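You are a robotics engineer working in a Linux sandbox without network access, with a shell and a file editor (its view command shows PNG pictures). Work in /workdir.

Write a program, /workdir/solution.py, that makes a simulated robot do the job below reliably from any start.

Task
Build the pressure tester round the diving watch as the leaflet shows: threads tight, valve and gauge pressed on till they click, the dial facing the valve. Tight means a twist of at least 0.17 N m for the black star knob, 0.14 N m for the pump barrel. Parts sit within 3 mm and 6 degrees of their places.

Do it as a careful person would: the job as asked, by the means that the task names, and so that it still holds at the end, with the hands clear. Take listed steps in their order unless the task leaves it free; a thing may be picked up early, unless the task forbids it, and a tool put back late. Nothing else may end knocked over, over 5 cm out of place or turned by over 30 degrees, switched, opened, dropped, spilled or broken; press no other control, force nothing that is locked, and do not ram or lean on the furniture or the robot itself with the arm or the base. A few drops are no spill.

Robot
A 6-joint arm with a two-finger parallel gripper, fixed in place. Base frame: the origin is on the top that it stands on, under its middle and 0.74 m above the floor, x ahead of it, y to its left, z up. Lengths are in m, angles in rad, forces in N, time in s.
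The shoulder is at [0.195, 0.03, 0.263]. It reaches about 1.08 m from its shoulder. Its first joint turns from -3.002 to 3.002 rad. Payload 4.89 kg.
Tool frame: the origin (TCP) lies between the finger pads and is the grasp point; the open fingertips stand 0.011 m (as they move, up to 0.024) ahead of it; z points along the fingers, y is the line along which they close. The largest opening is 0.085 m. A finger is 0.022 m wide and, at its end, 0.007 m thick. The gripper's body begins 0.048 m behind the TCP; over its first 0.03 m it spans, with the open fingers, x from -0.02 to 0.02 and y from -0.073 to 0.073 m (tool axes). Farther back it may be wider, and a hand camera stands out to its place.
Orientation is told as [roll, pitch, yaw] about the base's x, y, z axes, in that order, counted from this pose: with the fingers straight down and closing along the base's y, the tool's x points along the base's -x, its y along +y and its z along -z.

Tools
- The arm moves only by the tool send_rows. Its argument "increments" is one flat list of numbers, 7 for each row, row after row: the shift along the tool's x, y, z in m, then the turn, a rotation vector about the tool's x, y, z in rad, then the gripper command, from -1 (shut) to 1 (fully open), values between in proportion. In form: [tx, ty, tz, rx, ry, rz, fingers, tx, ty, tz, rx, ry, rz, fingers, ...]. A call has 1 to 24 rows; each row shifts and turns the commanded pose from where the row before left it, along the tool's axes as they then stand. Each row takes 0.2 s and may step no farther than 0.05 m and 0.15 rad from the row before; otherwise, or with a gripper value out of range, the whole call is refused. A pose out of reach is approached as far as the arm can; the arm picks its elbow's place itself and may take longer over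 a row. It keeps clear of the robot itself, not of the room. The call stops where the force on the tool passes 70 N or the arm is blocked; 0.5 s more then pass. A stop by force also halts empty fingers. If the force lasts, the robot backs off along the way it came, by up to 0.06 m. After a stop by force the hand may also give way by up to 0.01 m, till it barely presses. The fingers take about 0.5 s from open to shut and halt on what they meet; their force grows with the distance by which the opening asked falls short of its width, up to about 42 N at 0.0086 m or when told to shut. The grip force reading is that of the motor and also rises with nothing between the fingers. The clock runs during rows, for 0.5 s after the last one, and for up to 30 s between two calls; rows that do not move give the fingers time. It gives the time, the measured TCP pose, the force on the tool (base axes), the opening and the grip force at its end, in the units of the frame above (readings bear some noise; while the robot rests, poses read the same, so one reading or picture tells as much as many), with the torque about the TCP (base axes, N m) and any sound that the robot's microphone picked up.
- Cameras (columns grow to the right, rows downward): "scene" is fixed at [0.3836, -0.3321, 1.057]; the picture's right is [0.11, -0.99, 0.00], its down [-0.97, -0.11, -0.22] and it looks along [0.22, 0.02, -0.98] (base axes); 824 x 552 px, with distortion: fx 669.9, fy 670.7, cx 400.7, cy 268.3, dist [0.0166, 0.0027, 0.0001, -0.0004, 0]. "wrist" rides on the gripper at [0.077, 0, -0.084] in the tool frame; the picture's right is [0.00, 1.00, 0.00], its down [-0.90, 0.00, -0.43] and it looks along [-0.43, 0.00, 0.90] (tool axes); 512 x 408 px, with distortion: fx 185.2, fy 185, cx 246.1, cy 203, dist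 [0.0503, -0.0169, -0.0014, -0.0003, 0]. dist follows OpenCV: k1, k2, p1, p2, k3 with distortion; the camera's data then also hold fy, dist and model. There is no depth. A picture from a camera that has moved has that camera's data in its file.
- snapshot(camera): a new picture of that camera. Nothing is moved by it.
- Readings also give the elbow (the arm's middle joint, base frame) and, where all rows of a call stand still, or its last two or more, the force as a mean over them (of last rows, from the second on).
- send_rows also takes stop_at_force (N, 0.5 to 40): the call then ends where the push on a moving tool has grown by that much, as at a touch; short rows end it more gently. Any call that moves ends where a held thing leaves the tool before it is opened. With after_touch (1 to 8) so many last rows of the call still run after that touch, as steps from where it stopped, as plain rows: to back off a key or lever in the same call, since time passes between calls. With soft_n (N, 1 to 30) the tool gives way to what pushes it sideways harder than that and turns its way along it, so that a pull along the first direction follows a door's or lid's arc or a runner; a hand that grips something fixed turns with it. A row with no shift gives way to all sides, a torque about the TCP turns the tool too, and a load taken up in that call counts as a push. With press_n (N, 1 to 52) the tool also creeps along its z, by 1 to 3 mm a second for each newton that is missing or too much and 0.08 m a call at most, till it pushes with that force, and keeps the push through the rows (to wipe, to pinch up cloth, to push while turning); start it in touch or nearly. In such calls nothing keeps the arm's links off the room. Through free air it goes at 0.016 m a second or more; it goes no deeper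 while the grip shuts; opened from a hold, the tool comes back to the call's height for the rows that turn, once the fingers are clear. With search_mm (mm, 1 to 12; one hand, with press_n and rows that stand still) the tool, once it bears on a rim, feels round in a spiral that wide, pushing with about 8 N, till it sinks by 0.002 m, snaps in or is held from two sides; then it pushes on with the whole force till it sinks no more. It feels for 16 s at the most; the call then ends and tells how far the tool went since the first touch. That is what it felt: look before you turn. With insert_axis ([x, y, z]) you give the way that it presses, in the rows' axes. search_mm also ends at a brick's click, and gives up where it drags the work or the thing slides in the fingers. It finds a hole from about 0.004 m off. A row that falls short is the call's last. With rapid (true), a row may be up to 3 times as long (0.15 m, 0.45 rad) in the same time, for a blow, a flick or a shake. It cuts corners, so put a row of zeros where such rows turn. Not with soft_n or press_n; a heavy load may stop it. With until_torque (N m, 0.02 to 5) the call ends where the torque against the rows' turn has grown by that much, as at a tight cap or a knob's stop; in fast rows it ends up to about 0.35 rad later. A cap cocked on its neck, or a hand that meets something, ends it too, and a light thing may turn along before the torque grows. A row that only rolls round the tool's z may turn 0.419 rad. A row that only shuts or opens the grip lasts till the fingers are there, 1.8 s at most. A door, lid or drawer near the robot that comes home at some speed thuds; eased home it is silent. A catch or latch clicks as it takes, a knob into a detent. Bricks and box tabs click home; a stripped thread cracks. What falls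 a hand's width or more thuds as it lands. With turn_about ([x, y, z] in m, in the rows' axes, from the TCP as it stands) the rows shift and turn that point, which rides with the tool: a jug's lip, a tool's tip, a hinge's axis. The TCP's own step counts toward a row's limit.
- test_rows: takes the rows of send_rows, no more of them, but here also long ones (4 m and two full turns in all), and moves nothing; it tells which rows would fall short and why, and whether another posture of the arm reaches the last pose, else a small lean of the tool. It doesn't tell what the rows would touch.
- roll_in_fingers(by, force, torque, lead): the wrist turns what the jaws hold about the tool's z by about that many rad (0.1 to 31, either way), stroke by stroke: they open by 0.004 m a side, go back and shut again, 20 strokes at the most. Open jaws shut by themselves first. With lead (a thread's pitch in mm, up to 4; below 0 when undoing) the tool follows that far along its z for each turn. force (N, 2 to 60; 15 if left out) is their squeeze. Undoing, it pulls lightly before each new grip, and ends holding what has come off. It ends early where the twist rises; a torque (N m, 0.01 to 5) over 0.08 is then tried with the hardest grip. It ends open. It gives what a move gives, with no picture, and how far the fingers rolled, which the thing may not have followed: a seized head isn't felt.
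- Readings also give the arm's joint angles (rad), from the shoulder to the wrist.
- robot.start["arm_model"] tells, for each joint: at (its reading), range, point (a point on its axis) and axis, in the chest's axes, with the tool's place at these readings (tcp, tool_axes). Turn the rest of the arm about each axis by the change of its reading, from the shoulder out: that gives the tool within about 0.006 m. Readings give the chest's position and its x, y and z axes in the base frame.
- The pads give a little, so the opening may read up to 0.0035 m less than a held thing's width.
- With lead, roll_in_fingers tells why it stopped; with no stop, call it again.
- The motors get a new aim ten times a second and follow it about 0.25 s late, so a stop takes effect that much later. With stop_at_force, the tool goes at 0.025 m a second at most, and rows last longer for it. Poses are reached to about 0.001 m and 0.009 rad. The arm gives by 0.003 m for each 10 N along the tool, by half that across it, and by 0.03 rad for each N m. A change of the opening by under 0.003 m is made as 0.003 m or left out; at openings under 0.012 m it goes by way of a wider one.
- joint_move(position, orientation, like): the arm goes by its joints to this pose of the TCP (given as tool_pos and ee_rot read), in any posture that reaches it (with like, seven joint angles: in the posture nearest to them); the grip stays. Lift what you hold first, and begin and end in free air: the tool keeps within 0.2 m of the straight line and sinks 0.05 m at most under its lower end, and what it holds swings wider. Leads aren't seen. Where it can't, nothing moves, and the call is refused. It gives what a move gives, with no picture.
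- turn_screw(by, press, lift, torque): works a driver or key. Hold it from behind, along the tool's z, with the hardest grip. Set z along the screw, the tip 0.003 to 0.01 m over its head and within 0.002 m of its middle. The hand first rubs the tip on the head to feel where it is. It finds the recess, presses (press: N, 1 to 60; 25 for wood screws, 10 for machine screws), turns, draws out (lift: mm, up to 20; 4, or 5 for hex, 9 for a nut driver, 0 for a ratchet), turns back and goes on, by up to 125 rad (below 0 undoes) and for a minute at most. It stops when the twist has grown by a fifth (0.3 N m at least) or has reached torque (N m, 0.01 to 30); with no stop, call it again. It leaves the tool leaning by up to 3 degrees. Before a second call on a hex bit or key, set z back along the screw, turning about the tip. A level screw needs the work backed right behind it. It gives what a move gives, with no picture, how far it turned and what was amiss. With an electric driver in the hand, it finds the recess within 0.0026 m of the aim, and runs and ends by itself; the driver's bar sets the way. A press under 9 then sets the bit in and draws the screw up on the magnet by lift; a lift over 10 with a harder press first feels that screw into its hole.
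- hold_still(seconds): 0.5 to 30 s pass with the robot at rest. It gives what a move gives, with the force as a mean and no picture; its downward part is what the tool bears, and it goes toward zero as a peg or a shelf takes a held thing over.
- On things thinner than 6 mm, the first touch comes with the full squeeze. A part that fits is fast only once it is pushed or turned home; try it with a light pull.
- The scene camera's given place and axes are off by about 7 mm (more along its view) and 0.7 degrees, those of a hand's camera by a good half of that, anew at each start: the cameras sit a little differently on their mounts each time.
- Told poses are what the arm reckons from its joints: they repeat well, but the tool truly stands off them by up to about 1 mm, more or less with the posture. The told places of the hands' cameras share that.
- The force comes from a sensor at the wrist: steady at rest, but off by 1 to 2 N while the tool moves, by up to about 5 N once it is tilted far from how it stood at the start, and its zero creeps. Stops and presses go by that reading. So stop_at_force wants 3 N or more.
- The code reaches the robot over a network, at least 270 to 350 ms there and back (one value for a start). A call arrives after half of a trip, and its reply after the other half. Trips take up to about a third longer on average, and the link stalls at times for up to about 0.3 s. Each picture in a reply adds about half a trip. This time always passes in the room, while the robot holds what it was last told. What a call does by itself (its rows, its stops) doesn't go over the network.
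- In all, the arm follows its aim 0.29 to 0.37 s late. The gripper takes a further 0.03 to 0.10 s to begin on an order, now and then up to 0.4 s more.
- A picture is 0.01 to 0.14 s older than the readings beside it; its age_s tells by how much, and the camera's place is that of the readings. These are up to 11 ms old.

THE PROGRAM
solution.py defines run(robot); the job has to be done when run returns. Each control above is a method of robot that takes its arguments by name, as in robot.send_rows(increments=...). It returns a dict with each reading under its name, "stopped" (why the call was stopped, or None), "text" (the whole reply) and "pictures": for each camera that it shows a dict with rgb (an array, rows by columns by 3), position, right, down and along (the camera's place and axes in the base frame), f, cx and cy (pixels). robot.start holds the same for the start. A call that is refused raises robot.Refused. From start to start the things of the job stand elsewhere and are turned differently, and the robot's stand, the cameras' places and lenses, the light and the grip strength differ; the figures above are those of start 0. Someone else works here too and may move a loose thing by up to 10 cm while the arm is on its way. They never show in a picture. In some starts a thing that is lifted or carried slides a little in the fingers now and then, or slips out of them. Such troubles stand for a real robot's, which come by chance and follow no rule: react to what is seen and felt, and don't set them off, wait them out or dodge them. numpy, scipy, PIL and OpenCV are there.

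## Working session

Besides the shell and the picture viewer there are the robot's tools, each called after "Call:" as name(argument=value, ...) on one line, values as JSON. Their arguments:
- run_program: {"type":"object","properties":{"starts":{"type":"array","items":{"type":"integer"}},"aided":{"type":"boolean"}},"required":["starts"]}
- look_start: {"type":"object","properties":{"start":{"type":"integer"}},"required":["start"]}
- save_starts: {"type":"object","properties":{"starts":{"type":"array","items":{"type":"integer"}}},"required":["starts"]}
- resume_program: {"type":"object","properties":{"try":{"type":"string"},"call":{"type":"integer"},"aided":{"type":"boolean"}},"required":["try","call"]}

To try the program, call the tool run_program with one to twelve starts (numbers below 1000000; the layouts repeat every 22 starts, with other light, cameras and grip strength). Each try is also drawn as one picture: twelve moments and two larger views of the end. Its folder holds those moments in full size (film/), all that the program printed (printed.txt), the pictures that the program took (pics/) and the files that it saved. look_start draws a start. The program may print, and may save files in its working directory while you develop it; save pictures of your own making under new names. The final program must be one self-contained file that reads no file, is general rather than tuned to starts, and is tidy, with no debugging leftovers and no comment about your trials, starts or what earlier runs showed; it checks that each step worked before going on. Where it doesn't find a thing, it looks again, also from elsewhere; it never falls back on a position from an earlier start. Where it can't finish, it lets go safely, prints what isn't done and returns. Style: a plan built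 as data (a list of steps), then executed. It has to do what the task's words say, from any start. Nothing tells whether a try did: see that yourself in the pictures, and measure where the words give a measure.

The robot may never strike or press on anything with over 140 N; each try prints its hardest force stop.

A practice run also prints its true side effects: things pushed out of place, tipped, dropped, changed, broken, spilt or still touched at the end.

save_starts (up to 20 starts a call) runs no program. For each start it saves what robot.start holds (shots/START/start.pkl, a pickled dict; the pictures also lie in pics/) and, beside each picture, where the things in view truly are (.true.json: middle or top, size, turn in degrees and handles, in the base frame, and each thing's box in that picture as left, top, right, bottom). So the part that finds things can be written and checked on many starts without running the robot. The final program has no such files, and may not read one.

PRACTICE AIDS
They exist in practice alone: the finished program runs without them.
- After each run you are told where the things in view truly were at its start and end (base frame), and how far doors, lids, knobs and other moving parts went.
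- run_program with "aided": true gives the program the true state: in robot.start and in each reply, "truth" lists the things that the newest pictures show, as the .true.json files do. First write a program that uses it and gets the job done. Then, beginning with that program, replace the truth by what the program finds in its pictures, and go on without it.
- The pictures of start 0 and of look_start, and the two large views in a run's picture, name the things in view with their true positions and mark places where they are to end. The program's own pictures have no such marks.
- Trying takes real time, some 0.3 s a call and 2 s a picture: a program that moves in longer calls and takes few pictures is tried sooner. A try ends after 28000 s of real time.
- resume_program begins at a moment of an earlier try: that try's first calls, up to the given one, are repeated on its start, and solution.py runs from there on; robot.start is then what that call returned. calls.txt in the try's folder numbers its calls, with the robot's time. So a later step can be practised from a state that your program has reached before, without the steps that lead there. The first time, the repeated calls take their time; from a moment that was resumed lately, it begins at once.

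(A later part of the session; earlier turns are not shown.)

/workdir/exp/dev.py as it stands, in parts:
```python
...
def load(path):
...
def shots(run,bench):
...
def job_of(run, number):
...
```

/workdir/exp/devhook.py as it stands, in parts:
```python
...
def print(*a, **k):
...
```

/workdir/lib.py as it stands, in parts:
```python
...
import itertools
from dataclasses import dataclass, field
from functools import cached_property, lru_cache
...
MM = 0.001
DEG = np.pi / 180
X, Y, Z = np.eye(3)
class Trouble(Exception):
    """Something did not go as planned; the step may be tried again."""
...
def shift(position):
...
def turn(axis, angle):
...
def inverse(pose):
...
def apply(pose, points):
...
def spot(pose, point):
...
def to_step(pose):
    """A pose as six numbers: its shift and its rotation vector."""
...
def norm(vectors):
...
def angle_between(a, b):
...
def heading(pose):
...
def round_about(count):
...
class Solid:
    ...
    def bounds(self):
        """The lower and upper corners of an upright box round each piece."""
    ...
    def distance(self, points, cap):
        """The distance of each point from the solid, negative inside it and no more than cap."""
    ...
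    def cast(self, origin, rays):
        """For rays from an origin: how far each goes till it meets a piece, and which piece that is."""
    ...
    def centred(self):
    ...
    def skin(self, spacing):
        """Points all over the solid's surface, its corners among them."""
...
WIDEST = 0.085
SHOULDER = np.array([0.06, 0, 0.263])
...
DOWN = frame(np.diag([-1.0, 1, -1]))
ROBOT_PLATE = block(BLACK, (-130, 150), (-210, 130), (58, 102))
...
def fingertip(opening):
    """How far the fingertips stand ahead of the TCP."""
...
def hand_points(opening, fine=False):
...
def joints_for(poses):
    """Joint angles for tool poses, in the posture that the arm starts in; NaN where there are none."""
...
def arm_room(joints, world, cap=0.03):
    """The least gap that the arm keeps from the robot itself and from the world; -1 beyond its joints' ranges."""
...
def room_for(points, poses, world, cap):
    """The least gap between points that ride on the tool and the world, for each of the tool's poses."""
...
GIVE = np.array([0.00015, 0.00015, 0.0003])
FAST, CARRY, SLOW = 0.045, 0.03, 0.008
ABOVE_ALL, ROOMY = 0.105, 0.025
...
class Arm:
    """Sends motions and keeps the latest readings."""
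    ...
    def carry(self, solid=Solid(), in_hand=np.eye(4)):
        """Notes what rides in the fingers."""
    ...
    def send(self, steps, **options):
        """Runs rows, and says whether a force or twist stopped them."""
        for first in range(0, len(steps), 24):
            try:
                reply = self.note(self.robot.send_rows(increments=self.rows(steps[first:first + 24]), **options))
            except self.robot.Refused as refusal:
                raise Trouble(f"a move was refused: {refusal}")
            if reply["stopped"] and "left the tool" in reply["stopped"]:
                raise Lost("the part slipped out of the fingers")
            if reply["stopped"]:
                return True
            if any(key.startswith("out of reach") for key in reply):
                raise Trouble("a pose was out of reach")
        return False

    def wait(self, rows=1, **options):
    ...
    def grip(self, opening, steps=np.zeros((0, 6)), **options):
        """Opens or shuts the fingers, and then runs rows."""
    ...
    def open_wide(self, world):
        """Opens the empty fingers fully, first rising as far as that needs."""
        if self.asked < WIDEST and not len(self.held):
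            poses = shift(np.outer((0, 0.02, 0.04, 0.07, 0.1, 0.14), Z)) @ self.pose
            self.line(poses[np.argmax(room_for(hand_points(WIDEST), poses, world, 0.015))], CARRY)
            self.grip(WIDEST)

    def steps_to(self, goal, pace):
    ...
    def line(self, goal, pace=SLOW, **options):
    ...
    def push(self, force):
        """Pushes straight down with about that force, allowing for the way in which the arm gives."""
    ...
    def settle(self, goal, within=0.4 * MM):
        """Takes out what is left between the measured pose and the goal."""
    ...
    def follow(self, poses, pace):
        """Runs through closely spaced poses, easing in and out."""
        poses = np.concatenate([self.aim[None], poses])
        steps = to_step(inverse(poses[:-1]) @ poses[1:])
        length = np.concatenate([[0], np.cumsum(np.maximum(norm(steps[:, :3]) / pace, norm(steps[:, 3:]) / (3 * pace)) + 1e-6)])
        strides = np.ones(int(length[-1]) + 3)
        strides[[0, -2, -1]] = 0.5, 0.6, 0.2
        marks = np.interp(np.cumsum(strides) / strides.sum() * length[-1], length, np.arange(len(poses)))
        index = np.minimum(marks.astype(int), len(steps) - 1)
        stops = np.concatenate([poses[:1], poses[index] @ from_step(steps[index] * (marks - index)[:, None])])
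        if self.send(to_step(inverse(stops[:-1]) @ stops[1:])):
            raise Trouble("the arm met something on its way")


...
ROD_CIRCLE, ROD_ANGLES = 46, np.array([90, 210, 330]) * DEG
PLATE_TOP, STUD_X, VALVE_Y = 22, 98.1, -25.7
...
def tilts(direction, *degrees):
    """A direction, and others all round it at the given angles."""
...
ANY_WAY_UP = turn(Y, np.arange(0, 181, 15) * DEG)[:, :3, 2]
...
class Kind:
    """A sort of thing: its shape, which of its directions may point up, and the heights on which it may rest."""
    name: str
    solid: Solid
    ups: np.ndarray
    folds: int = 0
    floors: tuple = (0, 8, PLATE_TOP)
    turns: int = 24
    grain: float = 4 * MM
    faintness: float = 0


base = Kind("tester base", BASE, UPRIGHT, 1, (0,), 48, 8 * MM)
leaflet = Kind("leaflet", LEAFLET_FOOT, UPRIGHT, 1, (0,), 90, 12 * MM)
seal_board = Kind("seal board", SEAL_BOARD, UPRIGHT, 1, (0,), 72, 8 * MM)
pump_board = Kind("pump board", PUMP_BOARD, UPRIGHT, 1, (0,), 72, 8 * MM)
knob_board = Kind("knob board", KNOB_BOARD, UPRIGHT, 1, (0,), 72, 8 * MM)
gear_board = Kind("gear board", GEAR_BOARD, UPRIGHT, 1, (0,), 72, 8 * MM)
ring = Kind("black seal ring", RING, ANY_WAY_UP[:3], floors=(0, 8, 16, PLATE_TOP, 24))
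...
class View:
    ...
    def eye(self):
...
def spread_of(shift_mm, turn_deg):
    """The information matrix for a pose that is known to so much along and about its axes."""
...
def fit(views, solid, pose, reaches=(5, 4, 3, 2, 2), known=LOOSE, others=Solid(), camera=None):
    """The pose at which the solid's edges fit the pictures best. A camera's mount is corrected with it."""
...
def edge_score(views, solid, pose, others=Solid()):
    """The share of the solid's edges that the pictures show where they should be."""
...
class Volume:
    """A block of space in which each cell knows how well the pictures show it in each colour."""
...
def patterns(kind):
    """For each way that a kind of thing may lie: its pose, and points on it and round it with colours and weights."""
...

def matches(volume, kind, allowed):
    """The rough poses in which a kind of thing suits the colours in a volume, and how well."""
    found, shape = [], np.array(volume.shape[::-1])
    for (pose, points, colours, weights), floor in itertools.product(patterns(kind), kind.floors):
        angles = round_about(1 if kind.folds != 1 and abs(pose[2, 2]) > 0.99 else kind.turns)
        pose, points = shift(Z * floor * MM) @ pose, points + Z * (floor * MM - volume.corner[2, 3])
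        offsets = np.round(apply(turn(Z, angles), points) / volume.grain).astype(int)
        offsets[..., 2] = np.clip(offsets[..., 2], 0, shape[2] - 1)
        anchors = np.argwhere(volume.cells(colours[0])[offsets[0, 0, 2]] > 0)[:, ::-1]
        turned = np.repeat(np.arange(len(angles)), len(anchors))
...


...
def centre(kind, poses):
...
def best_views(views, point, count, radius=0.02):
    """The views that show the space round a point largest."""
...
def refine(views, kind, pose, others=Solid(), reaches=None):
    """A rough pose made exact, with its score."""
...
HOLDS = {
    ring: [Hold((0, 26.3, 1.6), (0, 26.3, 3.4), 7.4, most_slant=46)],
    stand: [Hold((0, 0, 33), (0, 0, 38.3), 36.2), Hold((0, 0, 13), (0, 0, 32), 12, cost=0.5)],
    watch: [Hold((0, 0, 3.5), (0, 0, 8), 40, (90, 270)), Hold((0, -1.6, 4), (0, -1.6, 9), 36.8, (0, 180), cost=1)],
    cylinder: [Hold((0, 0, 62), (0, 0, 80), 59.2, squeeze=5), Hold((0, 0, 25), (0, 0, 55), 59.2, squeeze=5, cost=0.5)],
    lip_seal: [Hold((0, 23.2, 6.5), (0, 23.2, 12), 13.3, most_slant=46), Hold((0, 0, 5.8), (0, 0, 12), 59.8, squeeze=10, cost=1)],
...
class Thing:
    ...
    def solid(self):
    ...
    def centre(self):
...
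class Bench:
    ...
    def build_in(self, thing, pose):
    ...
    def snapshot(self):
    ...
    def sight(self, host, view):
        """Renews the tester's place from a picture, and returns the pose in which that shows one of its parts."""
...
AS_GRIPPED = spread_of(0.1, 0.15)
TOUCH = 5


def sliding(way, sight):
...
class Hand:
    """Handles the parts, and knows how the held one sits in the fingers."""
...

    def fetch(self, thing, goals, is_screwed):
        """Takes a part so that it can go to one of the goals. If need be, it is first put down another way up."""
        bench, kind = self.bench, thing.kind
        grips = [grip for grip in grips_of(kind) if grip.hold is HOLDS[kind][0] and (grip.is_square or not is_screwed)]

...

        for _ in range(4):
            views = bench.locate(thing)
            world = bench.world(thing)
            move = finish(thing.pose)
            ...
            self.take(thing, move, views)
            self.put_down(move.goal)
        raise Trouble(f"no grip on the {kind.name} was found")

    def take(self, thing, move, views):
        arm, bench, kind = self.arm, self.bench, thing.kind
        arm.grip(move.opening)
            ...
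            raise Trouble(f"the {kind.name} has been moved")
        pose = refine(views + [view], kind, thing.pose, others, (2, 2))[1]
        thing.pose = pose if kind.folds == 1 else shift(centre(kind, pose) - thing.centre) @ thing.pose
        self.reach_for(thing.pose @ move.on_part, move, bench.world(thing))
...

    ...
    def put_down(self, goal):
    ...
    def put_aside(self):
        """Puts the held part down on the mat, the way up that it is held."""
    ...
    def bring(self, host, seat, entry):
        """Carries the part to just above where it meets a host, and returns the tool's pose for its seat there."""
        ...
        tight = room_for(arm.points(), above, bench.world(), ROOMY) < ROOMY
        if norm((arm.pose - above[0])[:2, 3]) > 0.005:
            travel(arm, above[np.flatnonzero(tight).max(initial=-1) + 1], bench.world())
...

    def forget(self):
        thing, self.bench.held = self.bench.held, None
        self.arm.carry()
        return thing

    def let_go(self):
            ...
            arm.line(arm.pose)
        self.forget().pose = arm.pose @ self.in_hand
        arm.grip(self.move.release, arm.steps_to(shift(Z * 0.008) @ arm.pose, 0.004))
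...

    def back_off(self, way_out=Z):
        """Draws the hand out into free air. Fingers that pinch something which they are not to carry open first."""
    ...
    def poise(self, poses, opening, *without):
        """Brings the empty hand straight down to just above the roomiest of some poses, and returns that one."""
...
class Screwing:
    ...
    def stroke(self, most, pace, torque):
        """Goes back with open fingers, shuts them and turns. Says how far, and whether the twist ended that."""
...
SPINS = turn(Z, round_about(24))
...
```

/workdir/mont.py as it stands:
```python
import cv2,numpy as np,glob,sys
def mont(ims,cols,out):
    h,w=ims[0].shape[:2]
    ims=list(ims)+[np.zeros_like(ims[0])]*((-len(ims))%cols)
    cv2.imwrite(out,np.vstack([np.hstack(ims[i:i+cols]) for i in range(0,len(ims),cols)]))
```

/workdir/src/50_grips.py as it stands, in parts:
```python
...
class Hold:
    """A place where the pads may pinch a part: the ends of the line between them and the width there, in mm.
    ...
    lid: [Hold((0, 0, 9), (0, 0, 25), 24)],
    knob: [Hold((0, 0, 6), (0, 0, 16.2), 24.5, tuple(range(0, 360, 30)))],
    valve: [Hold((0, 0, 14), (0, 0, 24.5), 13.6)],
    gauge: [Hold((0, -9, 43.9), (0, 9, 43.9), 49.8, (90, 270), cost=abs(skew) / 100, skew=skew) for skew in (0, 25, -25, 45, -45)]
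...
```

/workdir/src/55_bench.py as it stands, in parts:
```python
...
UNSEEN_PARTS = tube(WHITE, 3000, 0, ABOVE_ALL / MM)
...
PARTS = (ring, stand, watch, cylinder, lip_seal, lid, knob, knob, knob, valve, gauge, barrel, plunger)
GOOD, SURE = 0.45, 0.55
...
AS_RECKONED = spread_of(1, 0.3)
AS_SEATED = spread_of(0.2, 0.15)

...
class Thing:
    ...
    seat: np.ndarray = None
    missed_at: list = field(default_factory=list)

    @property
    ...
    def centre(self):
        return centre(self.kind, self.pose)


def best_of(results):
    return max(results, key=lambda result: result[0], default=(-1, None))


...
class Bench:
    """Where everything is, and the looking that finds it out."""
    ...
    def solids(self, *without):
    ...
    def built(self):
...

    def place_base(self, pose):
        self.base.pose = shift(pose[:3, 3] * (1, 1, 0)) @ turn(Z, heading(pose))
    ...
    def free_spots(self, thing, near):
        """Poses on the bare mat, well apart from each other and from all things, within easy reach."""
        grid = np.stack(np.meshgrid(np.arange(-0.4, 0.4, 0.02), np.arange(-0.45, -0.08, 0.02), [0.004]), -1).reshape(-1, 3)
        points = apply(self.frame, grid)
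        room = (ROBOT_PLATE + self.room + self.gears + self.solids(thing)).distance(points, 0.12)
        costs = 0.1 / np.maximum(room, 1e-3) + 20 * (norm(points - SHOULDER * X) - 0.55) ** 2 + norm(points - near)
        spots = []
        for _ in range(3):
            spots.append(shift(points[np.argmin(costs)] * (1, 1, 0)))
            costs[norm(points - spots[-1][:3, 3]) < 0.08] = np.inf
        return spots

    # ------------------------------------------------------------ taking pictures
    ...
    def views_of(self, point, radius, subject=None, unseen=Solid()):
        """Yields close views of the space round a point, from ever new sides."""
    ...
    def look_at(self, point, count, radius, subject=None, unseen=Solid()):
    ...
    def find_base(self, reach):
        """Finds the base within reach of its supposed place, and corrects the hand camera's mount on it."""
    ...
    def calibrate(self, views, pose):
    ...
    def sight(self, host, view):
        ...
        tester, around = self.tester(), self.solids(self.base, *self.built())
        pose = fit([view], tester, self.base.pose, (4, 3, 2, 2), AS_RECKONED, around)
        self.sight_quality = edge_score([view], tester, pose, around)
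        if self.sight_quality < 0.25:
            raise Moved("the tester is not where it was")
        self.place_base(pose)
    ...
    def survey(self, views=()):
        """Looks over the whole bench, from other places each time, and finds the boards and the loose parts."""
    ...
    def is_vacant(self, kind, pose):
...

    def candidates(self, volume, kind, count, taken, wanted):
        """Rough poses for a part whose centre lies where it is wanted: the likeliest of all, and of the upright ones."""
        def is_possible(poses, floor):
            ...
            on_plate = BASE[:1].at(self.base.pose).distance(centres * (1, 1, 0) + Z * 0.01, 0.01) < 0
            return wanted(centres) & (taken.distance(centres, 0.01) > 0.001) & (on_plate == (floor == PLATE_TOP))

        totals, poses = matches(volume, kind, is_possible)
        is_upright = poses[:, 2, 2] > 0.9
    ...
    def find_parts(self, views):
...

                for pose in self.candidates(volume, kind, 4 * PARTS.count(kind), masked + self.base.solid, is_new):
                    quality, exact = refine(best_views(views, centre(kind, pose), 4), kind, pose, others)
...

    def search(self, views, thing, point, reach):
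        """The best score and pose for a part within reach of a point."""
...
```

```bash
cd /workdir && python3 - <<'E'
import glob,re,collections
D=collections.defaultdict(list)
for f in sorted(glob.glob('runs/019_*/log.txt')):
    seen=set()
    for l in open(f):
        if l.startswith('====='): cur=' '.join(l.split()[2:6])
        if l.startswith('inspected'):
            m=re.match(r'inspected (\S+) \[(.*?)\] (\S+) err \[(.*?)\] tilt (\S+) true (\S+)',l)
            if m and sum(s==cur for s in seen)<2:
                a=m.group(2).split(); D[cur].append(f"{float(m.group(1))*100:.0f}:{float(a[0]):.1f},{float(a[1]):.1f},{float(m.group(3)):.0f}({m.group(6)})")
for k,v in D.items(): print(k,'|',' '.join(v[:16]))
E
cat > exp/t43.py <<'E'
from dev import *
import collections
R=collections.defaultdict(list)
for s in (0,1,3,4,5,6,7,8,9,11,13):
    run=f'019_start{s}'; job=job_of(run,1); S=pickle.load(open(f'runs/{run}/shots.pkl','rb'))
    T=[t for sh in S[:30] for t in sh['truth'] or []]
    for p in job.bench.parts:
        if p.pose is None: continue
        t=min((t for t in T if t['name']==p.kind.name),key=lambda t:norm(p.centre-t['centre']))
        low=p.solid.bounds()[0][:,2].min(); e=p.centre[2]-t['centre'][2]
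        R[p.kind.name].append(f"{e/MM:.1f}/{(low-e)/MM:.1f}")
for k,v in R.items(): print(k,' '.join(v))
E
python3 exp/t43.py
```

```text
lay the black ring | 40:0.4,4.8,6(7) 40:0.2,4.3,4(6) 58:0.4,-0.2,2(0) 50:0.3,-1.2,1(0) 48:0.5,-0.4,1(0) 57:0.8,0.7,3(0) 57:0.4,4.5,11(10) 63:0.3,-0.7,3(0) 42:0.1,4.7,7(8) 38:0.1,4.4,6(8) 66:0.2,-0.7,1(0) 56:0.3,-0.2,3(0) 57:0.3,-1.4,4(0) 58:0.4,-1.7,3(0)
set the stand into | 67:0.5,-0.6,2(0) 59:0.8,-0.5,4(0) 61:0.2,-0.8,1(0) 63:1.0,0.3,3(0) 62:0.4,-0.5,0(0) 69:0.3,-0.4,0(0) 63:1.1,-0.3,2(0)
lay the watch on | 42:0.4,-0.3,3(0) 36:0.7,0.7,2(0) 39:0.1,-0.2,3(0) 38:0.2,-0.7,4(0) 42:0.7,-1.4,3(0) 44:0.2,-0.9,2(0) 46:1.3,-0.2,3(0)
set the cylinder on | 24:0.6,-0.7,1(0) 18:1.1,-0.5,1(0) 15:0.2,0.8,1(0) 15:0.4,0.3,1(0) 20:0.8,-0.2,0(0) 15:0.7,0.0,1(0) 19:0.4,0.2,1(0) 20:0.9,-0.1,1(0) 25:1.1,-0.7,1(0) 18:0.7,0.1,1(0)
set the lip seal | 74:0.4,2.1,1(1) 68:0.7,2.5,2(2) 66:0.3,1.5,2(1) 73:0.3,2.6,4(3) 77:0.8,2.9,0(0) 78:0.4,2.3,2(2) 76:0.3,1.2,1(2)
lower the lid over | 66:0.7,-1.6,1(1) 62:0.4,-0.3,0(1) 67:0.6,0.4,0(0) 70:0.7,-0.0,0(0) 68:0.5,-0.3,0(0) 65:0.3,-0.1,0(0) 67:0.6,-1.0,1(1) 70:0.6,-2.0,0(0) 63:0.3,0.8,0(0) 69:0.6,-0.0,0(0)
check that the lid | 61:1.0,-0.5,1(0) 62:0.7,-0.8,1(0) 59:0.2,-0.1,0(0) 65:0.5,-1.1,1(0) 67:0.6,0.1,0(0) 65:0.4,-0.4,0(0)
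press the valve on | 70:0.4,0.4,1(3) 67:0.8,0.9,4(6) 75:1.5,0.1,7(7) 74:1.7,0.0,7(7) 71:1.7,-0.0,7(7) 72:1.3,0.4,8(7) 72:1.5,-0.1,8(7) 70:0.9,-1.2,0(1) 63:0.8,-0.7,3(3) 66:0.2,-0.0,3(2) 73:4.0,3.4,22(22) 76:4.7,3.1,26(26) 70:1.8,4.7,9(9) 73:1.8,3.9,5(5) 74:0.8,-0.8,1(0) 73:0.7,-0.5,6(6)
press the gauge on, | 61:1.2,0.4,3(0) 57:0.8,0.6,6(0) 64:0.3,0.0,5(0) 57:1.4,0.4,1(0) 57:1.0,0.1,4(0) 50:0.3,0.4,0(0) 62:1.2,-0.3,3(0)
slide the plunger into | 85:0.6,-2.6,2(0) 86:0.5,-2.7,1(0) 86:0.6,-2.5,2(0) 81:0.2,-3.9,1(0) 80:0.5,-4.1,1(0) 78:2.5,-3.7,3(0) 81:0.2,-3.9,1(0) 82:0.7,-3.7,1(0) 82:0.7,-2.9,1(0) 83:1.3,-3.2,2(0) 82:0.9,-3.1,2(0) 83:1.3,-3.2,2(0) 82:1.3,-3.2,1(0) 85:0.4,-2.8,1(0) 85:0.2,-2.9,0(0) 87:0.5,-2.9,1(0)
black seal ring -0.2/17.3 -0.2/17.3 -0.4/17.3 -0.2/17.6 -0.2/17.5 -0.7/17.2 -1.3/17.5 0.3/17.8 -0.6/17.4 -0.5/17.4 -0.4/17.2
watch stand 0.2/0.8 -0.5/8.8 -0.1/8.8 -0.3/-0.4 -0.3/8.8 -0.7/8.8 -0.4/0.8 0.1/8.8 -0.9/0.8 -0.4/8.8 -0.3/0.7
diving watch -0.5/0.7 -0.5/0.0 -0.5/0.0 -1.4/8.2 -0.8/0.4 -1.4/0.4 -0.2/-2.2 1.6/-0.8 -1.2/0.4 -1.1/8.5 -1.0/7.9
clear cylinder 0.8/-0.5 0.7/-0.4 0.2/0.0 0.6/7.9 0.3/8.0 0.4/7.9 0.7/8.0 -0.1/7.7 0.3/7.9 -0.3/-0.1
orange lip seal 0.4/7.7 0.2/7.9 0.2/7.8 0.3/-0.5 0.2/-0.2 -0.5/7.9 -0.0/7.9 0.2/7.7 0.3/-0.2 0.3/-0.2 0.0/-0.2
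chamber lid 0.8/-0.5 -0.5/7.9 -0.1/-0.2 -0.5/7.6 -0.2/8.0 -1.4/8.1 -0.5/8.2 -1.0/-0.2 -0.7/-0.3 -0.3/-0.4 -1.2/7.6
black star knob 0.3/-0.5 -0.2/-0.2 0.4/-0.2 0.1/-0.7 -0.0/-0.5 -0.1/-0.3 -0.0/-0.4 -0.1/-0.2 0.0/-0.5 -0.3/7.8 -0.1/-0.5 -0.6/-0.3 -0.3/-0.4 0.2/-0.2 0.5/-0.2 -0.6/-0.6 -0.6/7.8 -0.4/-0.1 0.4/-0.3 0.2/-0.2 0.2/7.5 -0.0/7.6 0.1/0.3 0.5/-0.4 -0.3/-0.3 0.1/-0.2 -0.0/-0.2 -0.1/-0.2 0.2/7.7 -0.1/-0.2 -0.3/-0.6 -0.2/-0.2 -0.1/-0.6
red bleed valve 0.8/8.5 1.1/0.1 0.2/0.5 0.6/0.5 0.2/0.9 0.5/0.5 0.7/0.2 0.2/8.5 0.2/0.1 -0.0/8.5 -0.9/8.5
pressure gauge -0.1/8.3 -0.4/0.9 -0.4/8.2 -0.7/0.0 -0.4/0.5 -0.1/0.4 -0.2/0.5 0.1/7.8 -0.4/0.5 -0.2/8.4 -0.4/0.5
pump barrel 1.6/7.8 -0.8/8.0 -0.5/5.8 0.5/0.2 0.8/5.5 0.7/-0.6 -0.0/0.3 0.7/5.5 0.0/8.0 0.4/-0.4 0.2/-0.4
pump plunger 1.0/-0.0 0.6/-0.0 0.8/-0.0 1.0/-0.2 1.0/8.0 -0.2/8.0 0.8/-0.0 0.1/8.0 0.5/8.0 0.4/-0.0 -2.0/1.9
```

```bash
cd /workdir && cp -r src src_v2 && cat exp/sub.py && cat > src/65_screwing.py <<'E'
# ---------------------------------------------------------------- screwing

PLAY = 0.007
SNUG = 0.1


@dataclass
class Thread:
    """A thread's pitch, and the turns per row with which its seat is approached and then tried."""
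    pitch: float
    pace: float
    nudge: float


THREADS = {knob: Thread(1 * MM, 0.12, 0.12), barrel: Thread(1.5 * MM, 0.04, 0.03)}


def screw_grip(kind):
    """The tool's pose on a part that it screws: along its axis, with the pads all over the hold."""
    hold = HOLDS[kind][0]
    return shift(Z * (hold.start[2] + 1) * MM) @ DOWN @ shift(-Z * fingertip(hold.width * MM))


class Screwing:
    """Turns a part on its thread, stroke by stroke. The hand stands round the part, along its axis."""

    def __init__(self, hand, thing, seat):
        self.arm, self.bench, self.hand, self.thing, self.seat = hand.arm, hand.bench, hand, thing, seat
        self.width, self.thread = HOLDS[thing.kind][0].width * MM, THREADS[thing.kind]
        self.lead = self.thread.pitch / (2 * np.pi)
        self.rest_twist = self.arm.twist

    @property
    def height(self):
        """How far the part is over its seat, as reckoned from the turns."""
        return (self.thing.seat - self.seat)[2, 3]

    def sweep(self):
        """How far the wrist may roll back and forth from here."""
        arm, world, angles = self.arm, self.bench.world(self.thing), np.arange(-60, 61) * 0.1
        poses = self.squared() @ turn(Z, angles)
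        free = (np.abs(arm.joints[5] + angles) < 2.95) & (arm_room(joints_for(poses), world) > 0.008)
        free[free] = room_for(hand_points(self.width + PLAY, True), poses[free], world, 0.005) > 0.0015
        free[60] = True
        return angles[np.flatnonzero(~free[:60]).max(initial=-1) + 1], angles[59 + np.append(np.flatnonzero(~free[60:]), 61)[0]]

    def squared(self):
        """The pose next to the tool's own that lies on the part's axis."""
        pose = self.thing.pose @ screw_grip(self.thing.kind)
        return pose @ turn(Z, heading(inverse(pose) @ self.arm.pose))

    def run(self, steps, **options):
        """Runs rows that turn the part, and says whether the twist stopped them."""
        before = self.arm.joints[5]
        stopped = self.arm.send(steps, **options)
        sunk = np.clip((self.arm.joints[5] - before) * self.lead, 0, max(self.height, 0))
        self.bench.build_in(self.thing, shift(-Z * sunk) @ self.thing.pose)
        return stopped

    def start(self):
        """The first stroke, with the grip in which the part came, and about its axis whatever the tool's."""
        axis = inverse(self.arm.pose) @ self.thing.pose
        step = to_step(axis @ turn(Z, -0.14) @ inverse(axis))
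        self.run(np.tile(step, (max(1, int(self.sweep()[1] / 0.14)), 1)), until_torque=1.5 * SNUG)

    def come_round(self):
        """Brings the open fingers down round the part."""
        self.hand.poise(self.thing.pose @ SPINS @ screw_grip(self.thing.kind), self.width + PLAY, self.thing)
        self.bench.sight(self.bench.base, self.bench.snapshot())
        if self.arm.line(self.squared(), stop_at_force=TOUCH):
            raise Trouble(f"the fingers met something on their way to the {self.thing.kind.name}")

    def take_grip(self, wanted):
        """Rolls back with open fingers and shuts them. Returns the angle by which the wrist may then turn."""
        arm = self.arm
        arm.grip(self.width + PLAY, arm.steps_to(self.squared(), SLOW))
        back, forth = self.sweep()
        angle = min(wanted, forth - back)
        arm.send(rolls(min(0, forth - angle), 0.4))
        arm.settle(self.squared(), 1.2 * MM)
        self.rest_twist = arm.twist
        arm.grip(self.width - 0.009, [(0, 0, 0.0006, 0, 0, 0)])
        if abs(arm.opening - self.width) > 0.004:
            self.thing.seat = None
            raise Trouble(f"the {self.thing.kind.name} is not on its thread")
        return angle

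    def run_down(self, short):
        """Screws the part down till it is that much short of its seat, or till it bears."""
        stops = 0
        for _ in range(30):
            if self.height < short + self.lead or stops == 2:
                return
            stops += self.run(rolls(self.take_grip((self.height - short) / self.lead), 0.4), until_torque=SNUG)
        raise Trouble(f"the {self.thing.kind.name} does not go down its thread")

    def tighten(self, torque):
        """Turns the part on, by nudges once it bears, till the twist at rest has twice reached the torque."""
        pace, nudge, twists = self.thread.pace, self.thread.nudge, []
        for _ in range(12):
            room = self.take_grip(5)
            while room > nudge:
                is_free = len(twists) > 2 and max(twists[-3:]) < SNUG / 2
                angle = min(room, 23 * pace) if is_free else nudge
                if self.run(rolls(angle, pace), **({"until_torque": SNUG} if is_free else {})):
                    twists.append(SNUG)
                else:
                    twists.append(self.arm.twist - self.rest_twist)
                room -= angle
                if np.sum(np.array(twists) >= torque) >= 2:
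                    return
        raise Trouble(f"the {self.thing.kind.name} does not get tight")

    def leave(self):
        """Opens the fingers, notes where the turning has left the tester, and draws the hand away."""
        self.arm.grip(self.width + PLAY)
        self.bench.follow(self.thing, self.arm.pose[:3, 3])
        self.hand.back_off()


def rolls(angle, pace):
    count = max(1, int(np.ceil(abs(angle) / pace - 1e-6)))
    return np.tile([0, 0, 0, 0, 0, angle / count], (count, 1))
E
```

```text
def sub(path, old, new, count=1):
    path = path if '/' in path else next(f for f in __import__('glob').glob('/workdir/src/' + path + '*.py'))
    s = open(path).read()
    assert s.count(old) >= 1, (path, old)
    open(path, 'w').write(s.replace(old, new, count))
```

```bash
cd /workdir && cat > src/70_job.py <<'E'
# ---------------------------------------------------------------- the job

ATTEMPTS = 8


@dataclass
class Step:
    """One step of the leaflet. Its place is the part's seat on its host; the other lengths are heights over that seat."""
    text: str
    action: str
    kind: Kind
    host: Kind
    place: tuple
    entry: float = 0
    stops_at: float = 0
    effort: float = 0
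    slack: float = 3

    @property
    def seat(self):
        return shift(np.array(self.place) * MM)


class Job:
    """Carries out steps. Each of them checks its result, and raises Trouble if that is not as it should be."""

    def __init__(self, robot):
        self.arm = Arm(robot)
        self.bench = Bench(robot, self.arm)
        self.hand = Hand(self.arm, self.bench)
        self.placed, self.clicks_before = {}, {}
        self.spin = self.tool_at_seat = None

    def carry_out(self, step):
        trouble = None
        for attempt in range(ATTEMPTS):
            try:
                if trouble:
                    self.recover(trouble, attempt)
                return getattr(self, step.action)(step)
            except Trouble as caught:
                trouble = caught
                print(f"{step.text}: {trouble}")
                if isinstance(trouble, Lost) and self.bench.held:
                    self.hand.forget().lose()
        raise trouble

    def recover(self, trouble, attempt):
        """Gets back to a state from which the step can begin anew."""
        hand, bench = self.hand, self.bench
        hand.back_off()
        if isinstance(trouble, Moved):
            bench.find_base(0.1)
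        elif bench.held and attempt % 2 == 0:
            hand.put_aside()

    def host_of(self, step):
        return self.bench.base if step.host is base else next(thing for thing in self.bench.built() if thing.kind is step.host)

    def seat_on_base(self, step):
        return step.seat if step.host is base else self.host_of(step).seat @ step.seat

    def part_for(self, step):
        """The part that the step has begun with, or else the nearest one of its kind."""
        key = (step.kind, step.place)
        if key not in self.placed:
            spare = [thing for thing in self.bench.parts if thing.kind is step.kind and thing not in self.placed.values()]
            self.placed[key] = min(spare, key=lambda thing: 9 if thing.pose is None else norm(thing.centre - self.bench.base.centre))
        return self.placed[key]

    # ------------------------------------------------------------ putting a part in

    def insert(self, step):
        """Fetches the part and lowers it onto its seat till it stops. Says False if it lies there already."""
        arm, hand, thing, host = self.arm, self.hand, self.part_for(step), self.host_of(step)
        if thing is not self.bench.held:
            thing.seat = None
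            views = self.bench.locate(thing)
            if self.sits(step, step.stops_at):
                return False
            goal = self.seat_on_base(step) @ shift(Z * step.stops_at * MM)
            hand.fetch(thing, views, goal @ (SPINS[:1] if step.kind.folds == 1 else SPINS))
            self.spin = turn(Z, heading(inverse(host.pose) @ hand.move.goal)) if step.kind.folds != 1 else np.eye(4)
        self.tool_at_seat = hand.bring(host, step.seat @ self.spin, step.entry * MM)
        arm.line(shift(-Z * 0.003) @ self.tool_at_seat, MM if step.entry < 30 else 0.002, stop_at_force=TOUCH)
        on_the_rim = max(step.stops_at + 2, step.entry - 2.5) * MM
        if step.kind is not ring and self.height > on_the_rim:
            arm.wait(3, press_n=10, search_mm=3, insert_axis=(-arm.pose[2, :3]).tolist())
            arm.line(arm.pose)
            self.lower(TOUCH)
            if self.height > on_the_rim:
                raise Trouble(f"the {step.kind.name} does not go in")
        return True

    @property
    def height(self):
        """How far the held part is over its seat."""
        return (self.arm.pose - self.tool_at_seat)[2, 3]

    def lower(self, force):
        """Lowers the held part toward its seat till it bears with a force. What gives way is passed."""
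        for _ in range(8):
            height = self.height
            goal = shift(-Z * (height + 0.002 + GIVE[2] * force)) @ self.arm.pose
            if not self.arm.line(goal, 0.002 if height > 0.01 else MM, stop_at_force=force) or self.height > height - MM:
                return

    def press_from_above(self, thing, poses, opening, force):
        arm = self.arm
        pose = self.hand.poise(poses @ shift(-Z * fingertip(opening)), opening, thing)
        arm.line(shift(Z * 0.004) @ pose, stop_at_force=TOUCH)
        arm.line(shift(-Z * 0.012) @ pose, MM, stop_at_force=TOUCH)
        arm.wait(6, press_n=force)
        self.hand.back_off()

    def press_on_top(self, thing, force):
        top = spot(thing.pose, Z * thing.kind.solid.bounds()[1][:, 2].max())
        self.press_from_above(thing, shift(top) @ SPINS @ DOWN, 0, force)

    # ------------------------------------------------------------ checking how it sits

    def inspect(self, step):
        """Renews the pose of a part that has been let go at its seat."""
        bench, thing = self.bench, self.part_for(step)
        kind = laid_ring if step.kind is ring else step.kind
        views = bench.look_at(centre(kind, bench.base.pose @ self.seat_on_base(step)), 3, 0.03, thing)
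        bench.calibrate(views, bench.base.pose)
        home = bench.base.pose @ self.seat_on_base(step)
        quality, thing.pose = best_of(refine(views, kind, pose, bench.solids(thing))
                                      for pose in (home, thing.pose, shift(Z * 0.003) @ home))
        self.quality = quality
        if quality < 0.25 - 1.5 * kind.faintness:
            thing.lose()
            raise Trouble(f"the {step.kind.name} is not at its seat")

    def offset(self, step):
        """How far the part is aside, above and askew of its seat."""
        kind = step.kind
        local = inverse(self.bench.base.pose @ self.seat_on_base(step)) @ self.part_for(step).pose
        away, tilt = centre(kind, local) - kind.solid.middle, angle_between(local[:3, 2], Z)
        if kind in (ring, cylinder):
            tilt = min(tilt, np.pi - tilt)
        return norm(away[:2]), away[2], norm(to_step(local)[3:]) if kind.folds == 1 else tilt

    def sits(self, step, higher=0):
        """Whether the part is on its seat, or else over it by so many mm at the most, and then maybe a little askew."""
        aside, above, askew = self.offset(step)
        return aside < 0.003 and -step.slack < above / MM < step.slack + higher and askew < (14 if higher else 6) * DEG

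    def accept(self, step):
        """Counts the part as built in, if it sits on its seat."""
        thing = self.part_for(step)
        if not self.sits(step):
            raise Trouble(f"the {step.kind.name} does not sit right")
        self.bench.build_in(thing, self.bench.base.pose @ step.seat if step.kind in (ring, cylinder) else thing.pose)

    # ------------------------------------------------------------ the actions

    def get_bearings(self, _):
        self.bench.get_bearings()

    def check(self, step):
        self.inspect(step)
        self.accept(step)

    def lay_ring(self, step):
        """Lets the ring go just over the boss, and presses it down round that where it hangs."""
        thing = self.part_for(step)
        if self.insert(step):
            self.hand.let_go()
        self.inspect(step)
        for _ in range(3):
            _, above, askew = self.offset(step)
            if self.sits(step, step.stops_at) and (above > 0.0015 or askew > 5 * DEG):
                poses = self.bench.base.pose @ step.seat @ turn(Z, round_about(6) + 30 * DEG) @ shift(Z * 0.01) @ DOWN
                slopes = np.abs(poses[:, :3, 1] @ thing.pose[:3, 2])
                self.press_from_above(thing, poses[slopes > 0.95 * slopes.max()], 0.053, 14)
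                self.inspect(step)
        self.accept(step)

    def set_on(self, step):
        if self.insert(step):
            if step.effort:
                self.lower(step.effort)
            if self.height > (step.stops_at + 4) * MM:
                raise Trouble(f"the {step.kind.name} does not go home")
            self.hand.let_go()
        self.inspect(step)
        if step.stops_at and self.sits(step, step.stops_at) and not self.sits(step):
            self.press_on_top(self.part_for(step), step.effort)
            self.inspect(step)
        self.accept(step)

    def press_on(self, step):
        """Pushes the part on, harder and harder, till it clicks: first as it is held, then with the fingertips."""
        arm, thing = self.arm, self.part_for(step)
        clicks = self.clicks_before.setdefault(thing, arm.clicks)
        if arm.clicks == clicks and self.insert(step):
            for force in (12, 20, 28, 36, 44):
                if arm.clicks == clicks and self.height > -0.002:
                    arm.push(force)
            self.hand.let_go()
        self.inspect(step)
        for force in (40, 52):
            if self.sits(step, step.entry) and (arm.clicks == clicks or not self.sits(step)):
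                self.press_on_top(thing, force)
                self.inspect(step)
        if arm.clicks == clicks:
            raise Trouble(f"the {step.kind.name} does not click")
        self.accept(step)

    def screw_on(self, step):
        """Sets the part on its thread and runs it down till it is nearly home."""
        bench, thing = self.bench, self.part_for(step)
        screwing = Screwing(self.hand, thing, step.seat)
        if thing.seat is None and self.insert(step):
            pose = bench.base.pose @ step.seat @ shift(Z * step.stops_at * MM) @ self.spin
            bench.build_in(self.hand.forget(), pose)
            screwing.start()
        else:
            bench.build_in(thing, bench.base.pose @ step.seat @ shift(Z * max(0, self.offset(step)[1])))
            screwing.come_round()
        screwing.run_down(0.0012)
        screwing.leave()

    def tighten(self, step):
        thing = self.part_for(step)
        if thing.seat is None:
            self.screw_on(step)
        screwing = Screwing(self.hand, thing, step.seat)
        screwing.come_round()
        screwing.tighten(step.effort)
        screwing.leave()

    def stand_clear(self):
        """Puts down what is still held, and lifts the hand away."""
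        if self.bench.held:
            self.hand.put_aside()
        self.hand.back_off()
        self.arm.open_wide(self.bench.world())
        self.arm.line(shift(Z * max(0.01, min(0.08, 0.33 - self.arm.pose[2, 3]))) @ self.arm.pose, FAST)


def knob_step(text, action, number, torque=0):
    angle = ROD_ANGLES[number - 1]
    return Step(text.format(number), action, knob, base, (ROD_CIRCLE * np.cos(angle), ROD_CIRCLE * np.sin(angle), 121),
                entry=12, stops_at=5.8, effort=torque)


def barrel_step(text, action, torque=0):
    return Step(text, action, barrel, base, (STUD_X, 0, 25.4), entry=8, stops_at=4.2, effort=torque)


PLAN = [
    Step("find the tester and its parts", "get_bearings", base, base, (0, 0, 0)),
    Step("lay the black ring round the boss", "lay_ring", ring, base, (0, 0, PLATE_TOP), entry=16, stops_at=14),
    Step("set the stand into the boss", "set_on", stand, base, (0, 0, 24.5), entry=9),
    Step("lay the watch on the stand", "set_on", watch, base, (0, 0, 60.3), entry=3),
    Step("set the cylinder on the black ring", "set_on", cylinder, base, (0, 0, 27), entry=6, effort=12),
    Step("set the lip seal into the cylinder", "set_on", lip_seal, base, (0, 0, 101.2), entry=6, slack=4.5),
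    Step("lower the lid over the rods", "set_on", lid, base, (0, 0, 113), entry=20, effort=12, slack=4),
    *[knob_step("run knob {} down its rod", "screw_on", number) for number in (1, 2, 3)],
    *[knob_step("turn knob {} till it bears", "tighten", number, SNUG) for number in (3, 2)],
    *[knob_step("tighten knob {}", "tighten", number, 0.23) for number in (1, 3, 2)],
    *[knob_step("check that knob {} is down", "check", number) for number in (1, 2, 3)],
    Step("check that the lid is level", "check", lid, base, (0, 0, 113)),
    Step("press the valve on", "press_on", valve, lid, (0, VALVE_Y, 12), entry=7.5, stops_at=3),
    Step("press the gauge on, its dial facing the valve", "press_on", gauge, lid, (0, 0, 25), entry=9, stops_at=3),
    barrel_step("screw the pump barrel onto its stud", "screw_on"),
    barrel_step("tighten the pump barrel", "tighten", 0.2),
    barrel_step("check that the pump barrel is down", "check"),
    Step("slide the plunger into the barrel", "set_on", plunger, barrel, (0, 0, 21.3), entry=70.7, stops_at=7, effort=15),
]


def run(robot):
    job, left = Job(robot), list(PLAN)
    try:
        while left:
            job.carry_out(left[0])
            left.pop(0)
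    except Trouble:
        print("Not done:", "; ".join(step.text for step in left))
    try:
        job.stand_clear()
    except Trouble as trouble:
        print("The hand could not be lifted clear:", trouble)
E
python3 - <<'E'
import sys; sys.path.insert(0,'/workdir')
from exp.sub import sub
# screwing
sub('65','is_free = len(twists) > 2 and max(twists[-3:]) < SNUG / 2','is_free = len(twists) > 1 and max(twists[-5:]) < SNUG / 2')
sub('65','self.bench.follow(self.thing, self.arm.pose[:3, 3])','self.bench.sight(self.bench.base, self.bench.snapshot())')
sub('65','PLAY = 0.007\n','PLAY = 0.007\nSPINS = turn(Z, round_about(24))\n')
# arm
sub('25','FAST, CARRY, SLOW = 0.045, 0.03, 0.008','FAST, CARRY, SLOW = 0.045, 0.016, 0.008')
sub('25','''            if reply["stopped"] and "left the tool" in reply["stopped"]:
''','''            is_empty = self.grip_force < 1 or self.opening < 0.002
            if "left the tool" in str(reply["stopped"]) or len(self.held) and is_empty:
''')
sub('25','norm(steps[:, 3:]) / (3 * pace)) + 1e-6','norm(steps[:, 3:]) / (0.05 + 1.9 * pace)) + 1e-6')
sub('25','self.line(poses[np.argmax(room_for(hand_points(WIDEST), poses, world, 0.015))], CARRY)','self.line(poses[np.argmax(room_for(hand_points(WIDEST), poses, world, 0.015))], 0.03)')
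# kinds
sub('30','''    faintness: float = 0

''','''    faintness: float = 0

    @cached_property
    def tumbled(self):
        """The same sort of thing, lying any way up."""
        all_ways = np.vstack([tilts(Z, 16, 32, 50, 70, 90), tilts(-Z, 16, 32, 50, 70)])
        return replace(self, ups=all_ways if self.folds == 1 else ANY_WAY_UP)

''')
sub('00','from dataclasses import dataclass, field','from dataclasses import dataclass, field, replace')
sub('45','def matches(volume, kind, allowed):','def matches(volume, kind, allowed, more_floors=()):')
sub('45','itertools.product(patterns(kind), kind.floors):','itertools.product(patterns(kind), kind.floors + more_floors):')
# bench
sub('55','''    missed_at: list = field(default_factory=list)
''','''    last_seen: np.ndarray = None
    missed_at: list = field(default_factory=list)
''')
sub('55','''        return centre(self.kind, self.pose)

''','''        return centre(self.kind, self.pose)

    def lose(self):
        self.last_seen, self.pose, self.seat = self.centre, None, None

''')
sub('55','''    def place_base(self, pose):''','''    def deck(self):
        """The middle of the chamber's top, as far as that is built."""
        tester = self.tester()
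        wide = ~tester.boxes & (tester.sizes[:, 0] > 0.016) & (tester.poses[:, 2, 2] > 0.9)
        return spot(self.base.pose, Z * tester[wide].bounds()[1][:, 2].max())

    def place_base(self, pose):''')
sub('55','''        """Poses on the bare mat, well apart from each other and from all things, within easy reach."""
        grid = np.stack(np.meshgrid(np.arange(-0.4, 0.4, 0.02), np.arange(-0.45, -0.08, 0.02), [0.004]), -1).reshape(-1, 3)
        points = apply(self.frame, grid)
        room = (ROBOT_PLATE + self.room + self.gears + self.solids(thing)).distance(points, 0.12)
        costs = 0.1 / np.maximum(room, 1e-3) + 20 * (norm(points - SHOULDER * X) - 0.55) ** 2 + norm(points - near)
        spots = []
        for _ in range(3):
            spots.append(shift(points[np.argmin(costs)] * (1, 1, 0)))
            costs[norm(points - spots[-1][:3, 3]) < 0.08] = np.inf
        return spots
''','''        """Poses on bare mat or wood within easy reach, well away from each other, from all things and from the bench's edge."""
        grid = np.stack(np.meshgrid(np.arange(-0.4, 0.4, 0.01), np.arange(-0.45, -0.08, 0.01), [0]), -1).reshape(-1, 3)
        points, world = apply(self.frame, grid), ROBOT_PLATE + self.room + self.gears + self.solids(thing)
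        is_slab = world.boxes & (world.bounds()[1][:, 2] < 0.011)
        on_wood = (world[is_slab].distance(points * (1, 1, 0) + Z * 0.004, 0.01) < 0).reshape(-1, 80)
        to_step_edge = 0.01 * (ndimage.distance_transform_edt(on_wood) + ndimage.distance_transform_edt(~on_wood)).ravel()
        points[:, 2] = 0.008 * on_wood.ravel()
        room = np.minimum(world[~is_slab].distance(points + Z * 0.004, 0.12), 1.5 * to_step_edge)
        costs = (0.1 / np.maximum(room, 1e-3) + 20 * (norm(points - SHOULDER * X) - 0.55) ** 2 + norm(points - near)
                 + 8 * np.maximum(0, -0.3 - grid[:, 1]))
        spots = []
        for _ in range(4):
            spots.append(shift(points[np.argmin(costs)]))
            costs[norm(points - spots[-1][:3, 3]) < 0.08] = np.inf
        return spots

    def set_down(self, thing, pose):
        """A part's pose, with its lowest point drawn toward the ground if it is next to that."""
        points, world = apply(pose, thing.kind.solid.skin(3 * MM)), self.world(thing)
        gap = world[world.boxes].cast(points[points[:, 2].argmin()] + Z * 0.004, -Z[None])[0][0] - 0.004
        return shift(-Z * 0.75 * gap) @ pose if abs(gap) < 0.0035 and thing.kind is not ring else pose
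''')
sub('55','''        pose = fit([view], tester, self.base.pose, (4, 3, 2, 2), AS_RECKONED, around)
        self.sight_quality = edge_score([view], tester, pose, around)
        if self.sight_quality < 0.25:
''','''        poses = [fit([view], tester, self.base.pose, reaches, known, around)
                 for reaches, known in (((4, 3, 2, 2), AS_RECKONED), ((10, 7, 5, 3, 2, 2), AS_SHIFTED))]
        quality, pose = best_of((edge_score([view], tester, pose, around) + bonus, pose) for pose, bonus in zip(poses, (0, -0.05)))
        self.sight_quality = quality
        if quality < 0.25:
''')
sub('55','AS_SEATED =','AS_SHIFTED = spread_of((5, 5, 1), (0.3, 0.3, 3))\nAS_SEATED =')
sub('55','''    def candidates(self, volume, kind, count, taken, wanted):''','''    def candidates(self, volume, kind, count, taken, wanted, decks=()):''')
sub('55','''            return wanted(centres) & (taken.distance(centres, 0.01) > 0.001) & (on_plate == (floor == PLATE_TOP))

        totals, poses = matches(volume, kind, is_possible)''','''            on_floor = norm((centres - self.deck())[:, :2]) < 0.06 if floor in decks else on_plate == (floor == PLATE_TOP)
            return wanted(centres) & on_floor & (taken.distance(centres, 0.01) > 0.001)

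        totals, poses = matches(volume, kind, is_possible, decks)''')
sub('55','''                for pose in self.candidates(volume, kind, 4 * PARTS.count(kind), masked + self.base.solid, is_new):''','''                sort = kind if plate else kind.tumbled
                for pose in self.candidates(volume, sort, 4 * PARTS.count(kind), masked + self.base.solid, is_new):''')
s=open('src/55_bench.py').read()
s=s[:s.index('    def search(self, views')]+'''    def search(self, views, thing, point, reach, is_tumbled=False):
        """The best score and pose for a part within reach of a point. It may lie on top of the chamber."""
        kind, others, deck = thing.kind, self.solids(thing), self.deck()
        decks = (deck[2] / MM,) * bool(norm((point - deck)[:2]) < reach + 0.06)
        half, top = reach + kind.solid.centred.extent + 0.015, 2 * kind.solid.centred.extent + 0.025 + sum(decks) * MM
        volume = Volume(views, shift(point * (1, 1, 0)), (-half, -half, 0.001), (half, half, top), 0.75 * kind.grain)
        poses = self.candidates(volume, kind.tumbled if is_tumbled else kind, 12 if is_tumbled else 6, others,
                                lambda centres: norm((centres - point)[:, :2]) < reach, decks)
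        poses += [thing.pose] * (thing.pose is not None)
        return best_of(refine(best_views(views, centre(kind, pose), 4), kind, pose, others) for pose in poses)

    def look_round(self, thing):
        """Looks for a part that has fallen or been moved, round the place where it was last seen."""
        point, thing.last_seen = thing.last_seen * (1, 1, 0), None
        views = self.look_at(point + Z * 0.02, 4, 0.1, thing, UNSEEN_PARTS)
        if norm((point - self.deck())[:2]) < 0.12:
            views += self.look_at(self.deck(), 2, 0.06, thing, UNSEEN_PARTS)
            self.calibrate(views, self.base.pose)
        quality, pose = self.search(views, thing, point, 0.13, True)
        thing.quality = quality
        if quality > 0.5 and self.is_vacant(thing.kind, pose):
            thing.pose = pose

    def locate(self, thing):
        """Takes a close look at a loose part, and returns the views. If it is gone, it is looked for near and far."""
        for attempt in range(4):
            if thing.pose is None and thing.last_seen is not None:
                self.look_round(thing)
            if thing.pose is None:
                self.survey()
            if thing.pose is not None:
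                point, views = thing.centre, []
                for view in self.views_of(point, thing.kind.solid.centred.extent / 2, thing):
                    views.append(view)
                    if len(views) == 3 or len(views) == 1 and self.search(views, thing, point, 0.03)[0] < 0.3:
                        break
                quality, pose = self.search(views, thing, point, 0.03)
                if quality < SURE and len(views) == 3:
                    quality, pose = best_of([(quality, pose), self.search(views, thing, point, 0.03, True)])
                thing.quality = quality
                if quality > GOOD:
                    thing.pose = self.set_down(thing, pose)
                    return views
                thing.missed_at.append(point)
                thing.pose, thing.last_seen = None, None if attempt else point
        raise Trouble(f"the {thing.kind.name} was not found")
'''
open('src/55_bench.py','w').write(s)
# hand
sub('60','''    def fetch(self, thing, goals, is_screwed):''','''    def fetch(self, thing, views, goals):''')
sub('60','''(grip.is_square or not is_screwed)]''','''(grip.is_square or kind not in HELD_SQUARE)]''')
sub('60','''        for _ in range(4):
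            views = bench.locate(thing)
            world''','''        for _ in range(5):
            world''')
sub('60','''            self.put_down(move.goal)
        raise Trouble(f"no grip''','''            self.put_down(move.goal)
            views = bench.locate(thing)
        thing.missed_at.append(thing.centre)
        thing.lose()
        raise Trouble(f"no grip''')
sub('60','''        pose = refine(views + [view], kind, thing.pose, others, (2, 2))[1]
''','''        pose = bench.set_down(thing, refine(views + [view], kind, thing.pose, others, (2, 2))[1])
''')
sub('60','''        if norm((arm.pose - above[0])[:2, 3]) > 0.005:''','''        if norm((arm.pose - above[0])[:2, 3]) > 0.005 or norm(to_step(inverse(arm.pose) @ above[0])[3:]) > 5 * DEG:''')
sub('60','''        thing, self.bench.held = self.bench.held, None
        self.arm.carry()
''','''        """Counts the held part as let go where it is now, and returns it."""
        thing, self.bench.held = self.bench.held, None
        thing.pose = self.arm.pose @ self.in_hand
        self.arm.carry()
''')
sub('60','self.forget().pose = arm.pose @ self.in_hand','self.forget()')
sub('60','TOUCH = 5\n','TOUCH = 5\nHELD_SQUARE = (knob, valve, barrel)\n')
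# holds
sub('50','''    knob: [Hold((0, 0, 6), (0, 0, 16.2), 24.5, tuple(range(0, 360, 30)))],
    valve: [Hold((0, 0, 14), (0, 0, 24.5), 13.6)],''','''    knob: [Hold((0, 0, 6), (0, 0, 16.2), 24.5, tuple(range(0, 360, 30))), end_to_end(16.2, 12)],
    valve: [Hold((0, 0, 14), (0, 0, 24.5), 13.6), Hold((0, 0, 2), (0, 0, 13), 11.6, cost=0.5), end_to_end(24.5, 10)],''')
E
grep -n "skew" src/50_grips.py; sed -n '/^@lru_cache(None)/,/return found/p' src/50_grips.py | head -5
```

```text
12:    The fingers shut across the part's axis, at one of the azimuths, unless that is skewed about the part's y.
21:    skew: float = 0
53:    gauge: [Hold((0, -9, 43.9), (0, 9, 43.9), 49.8, (90, 270), cost=abs(skew) / 100, skew=skew) for skew in (0, 25, -25, 45, -45)]
76:                middle = shift(ends.mean(0)) @ turn(Y, hold.skew * DEG)
@lru_cache(None)
def grips_of(kind):
    """All grips in which the pads cover enough of a hold."""
    found = []
    for hold in HOLDS[kind]:
```

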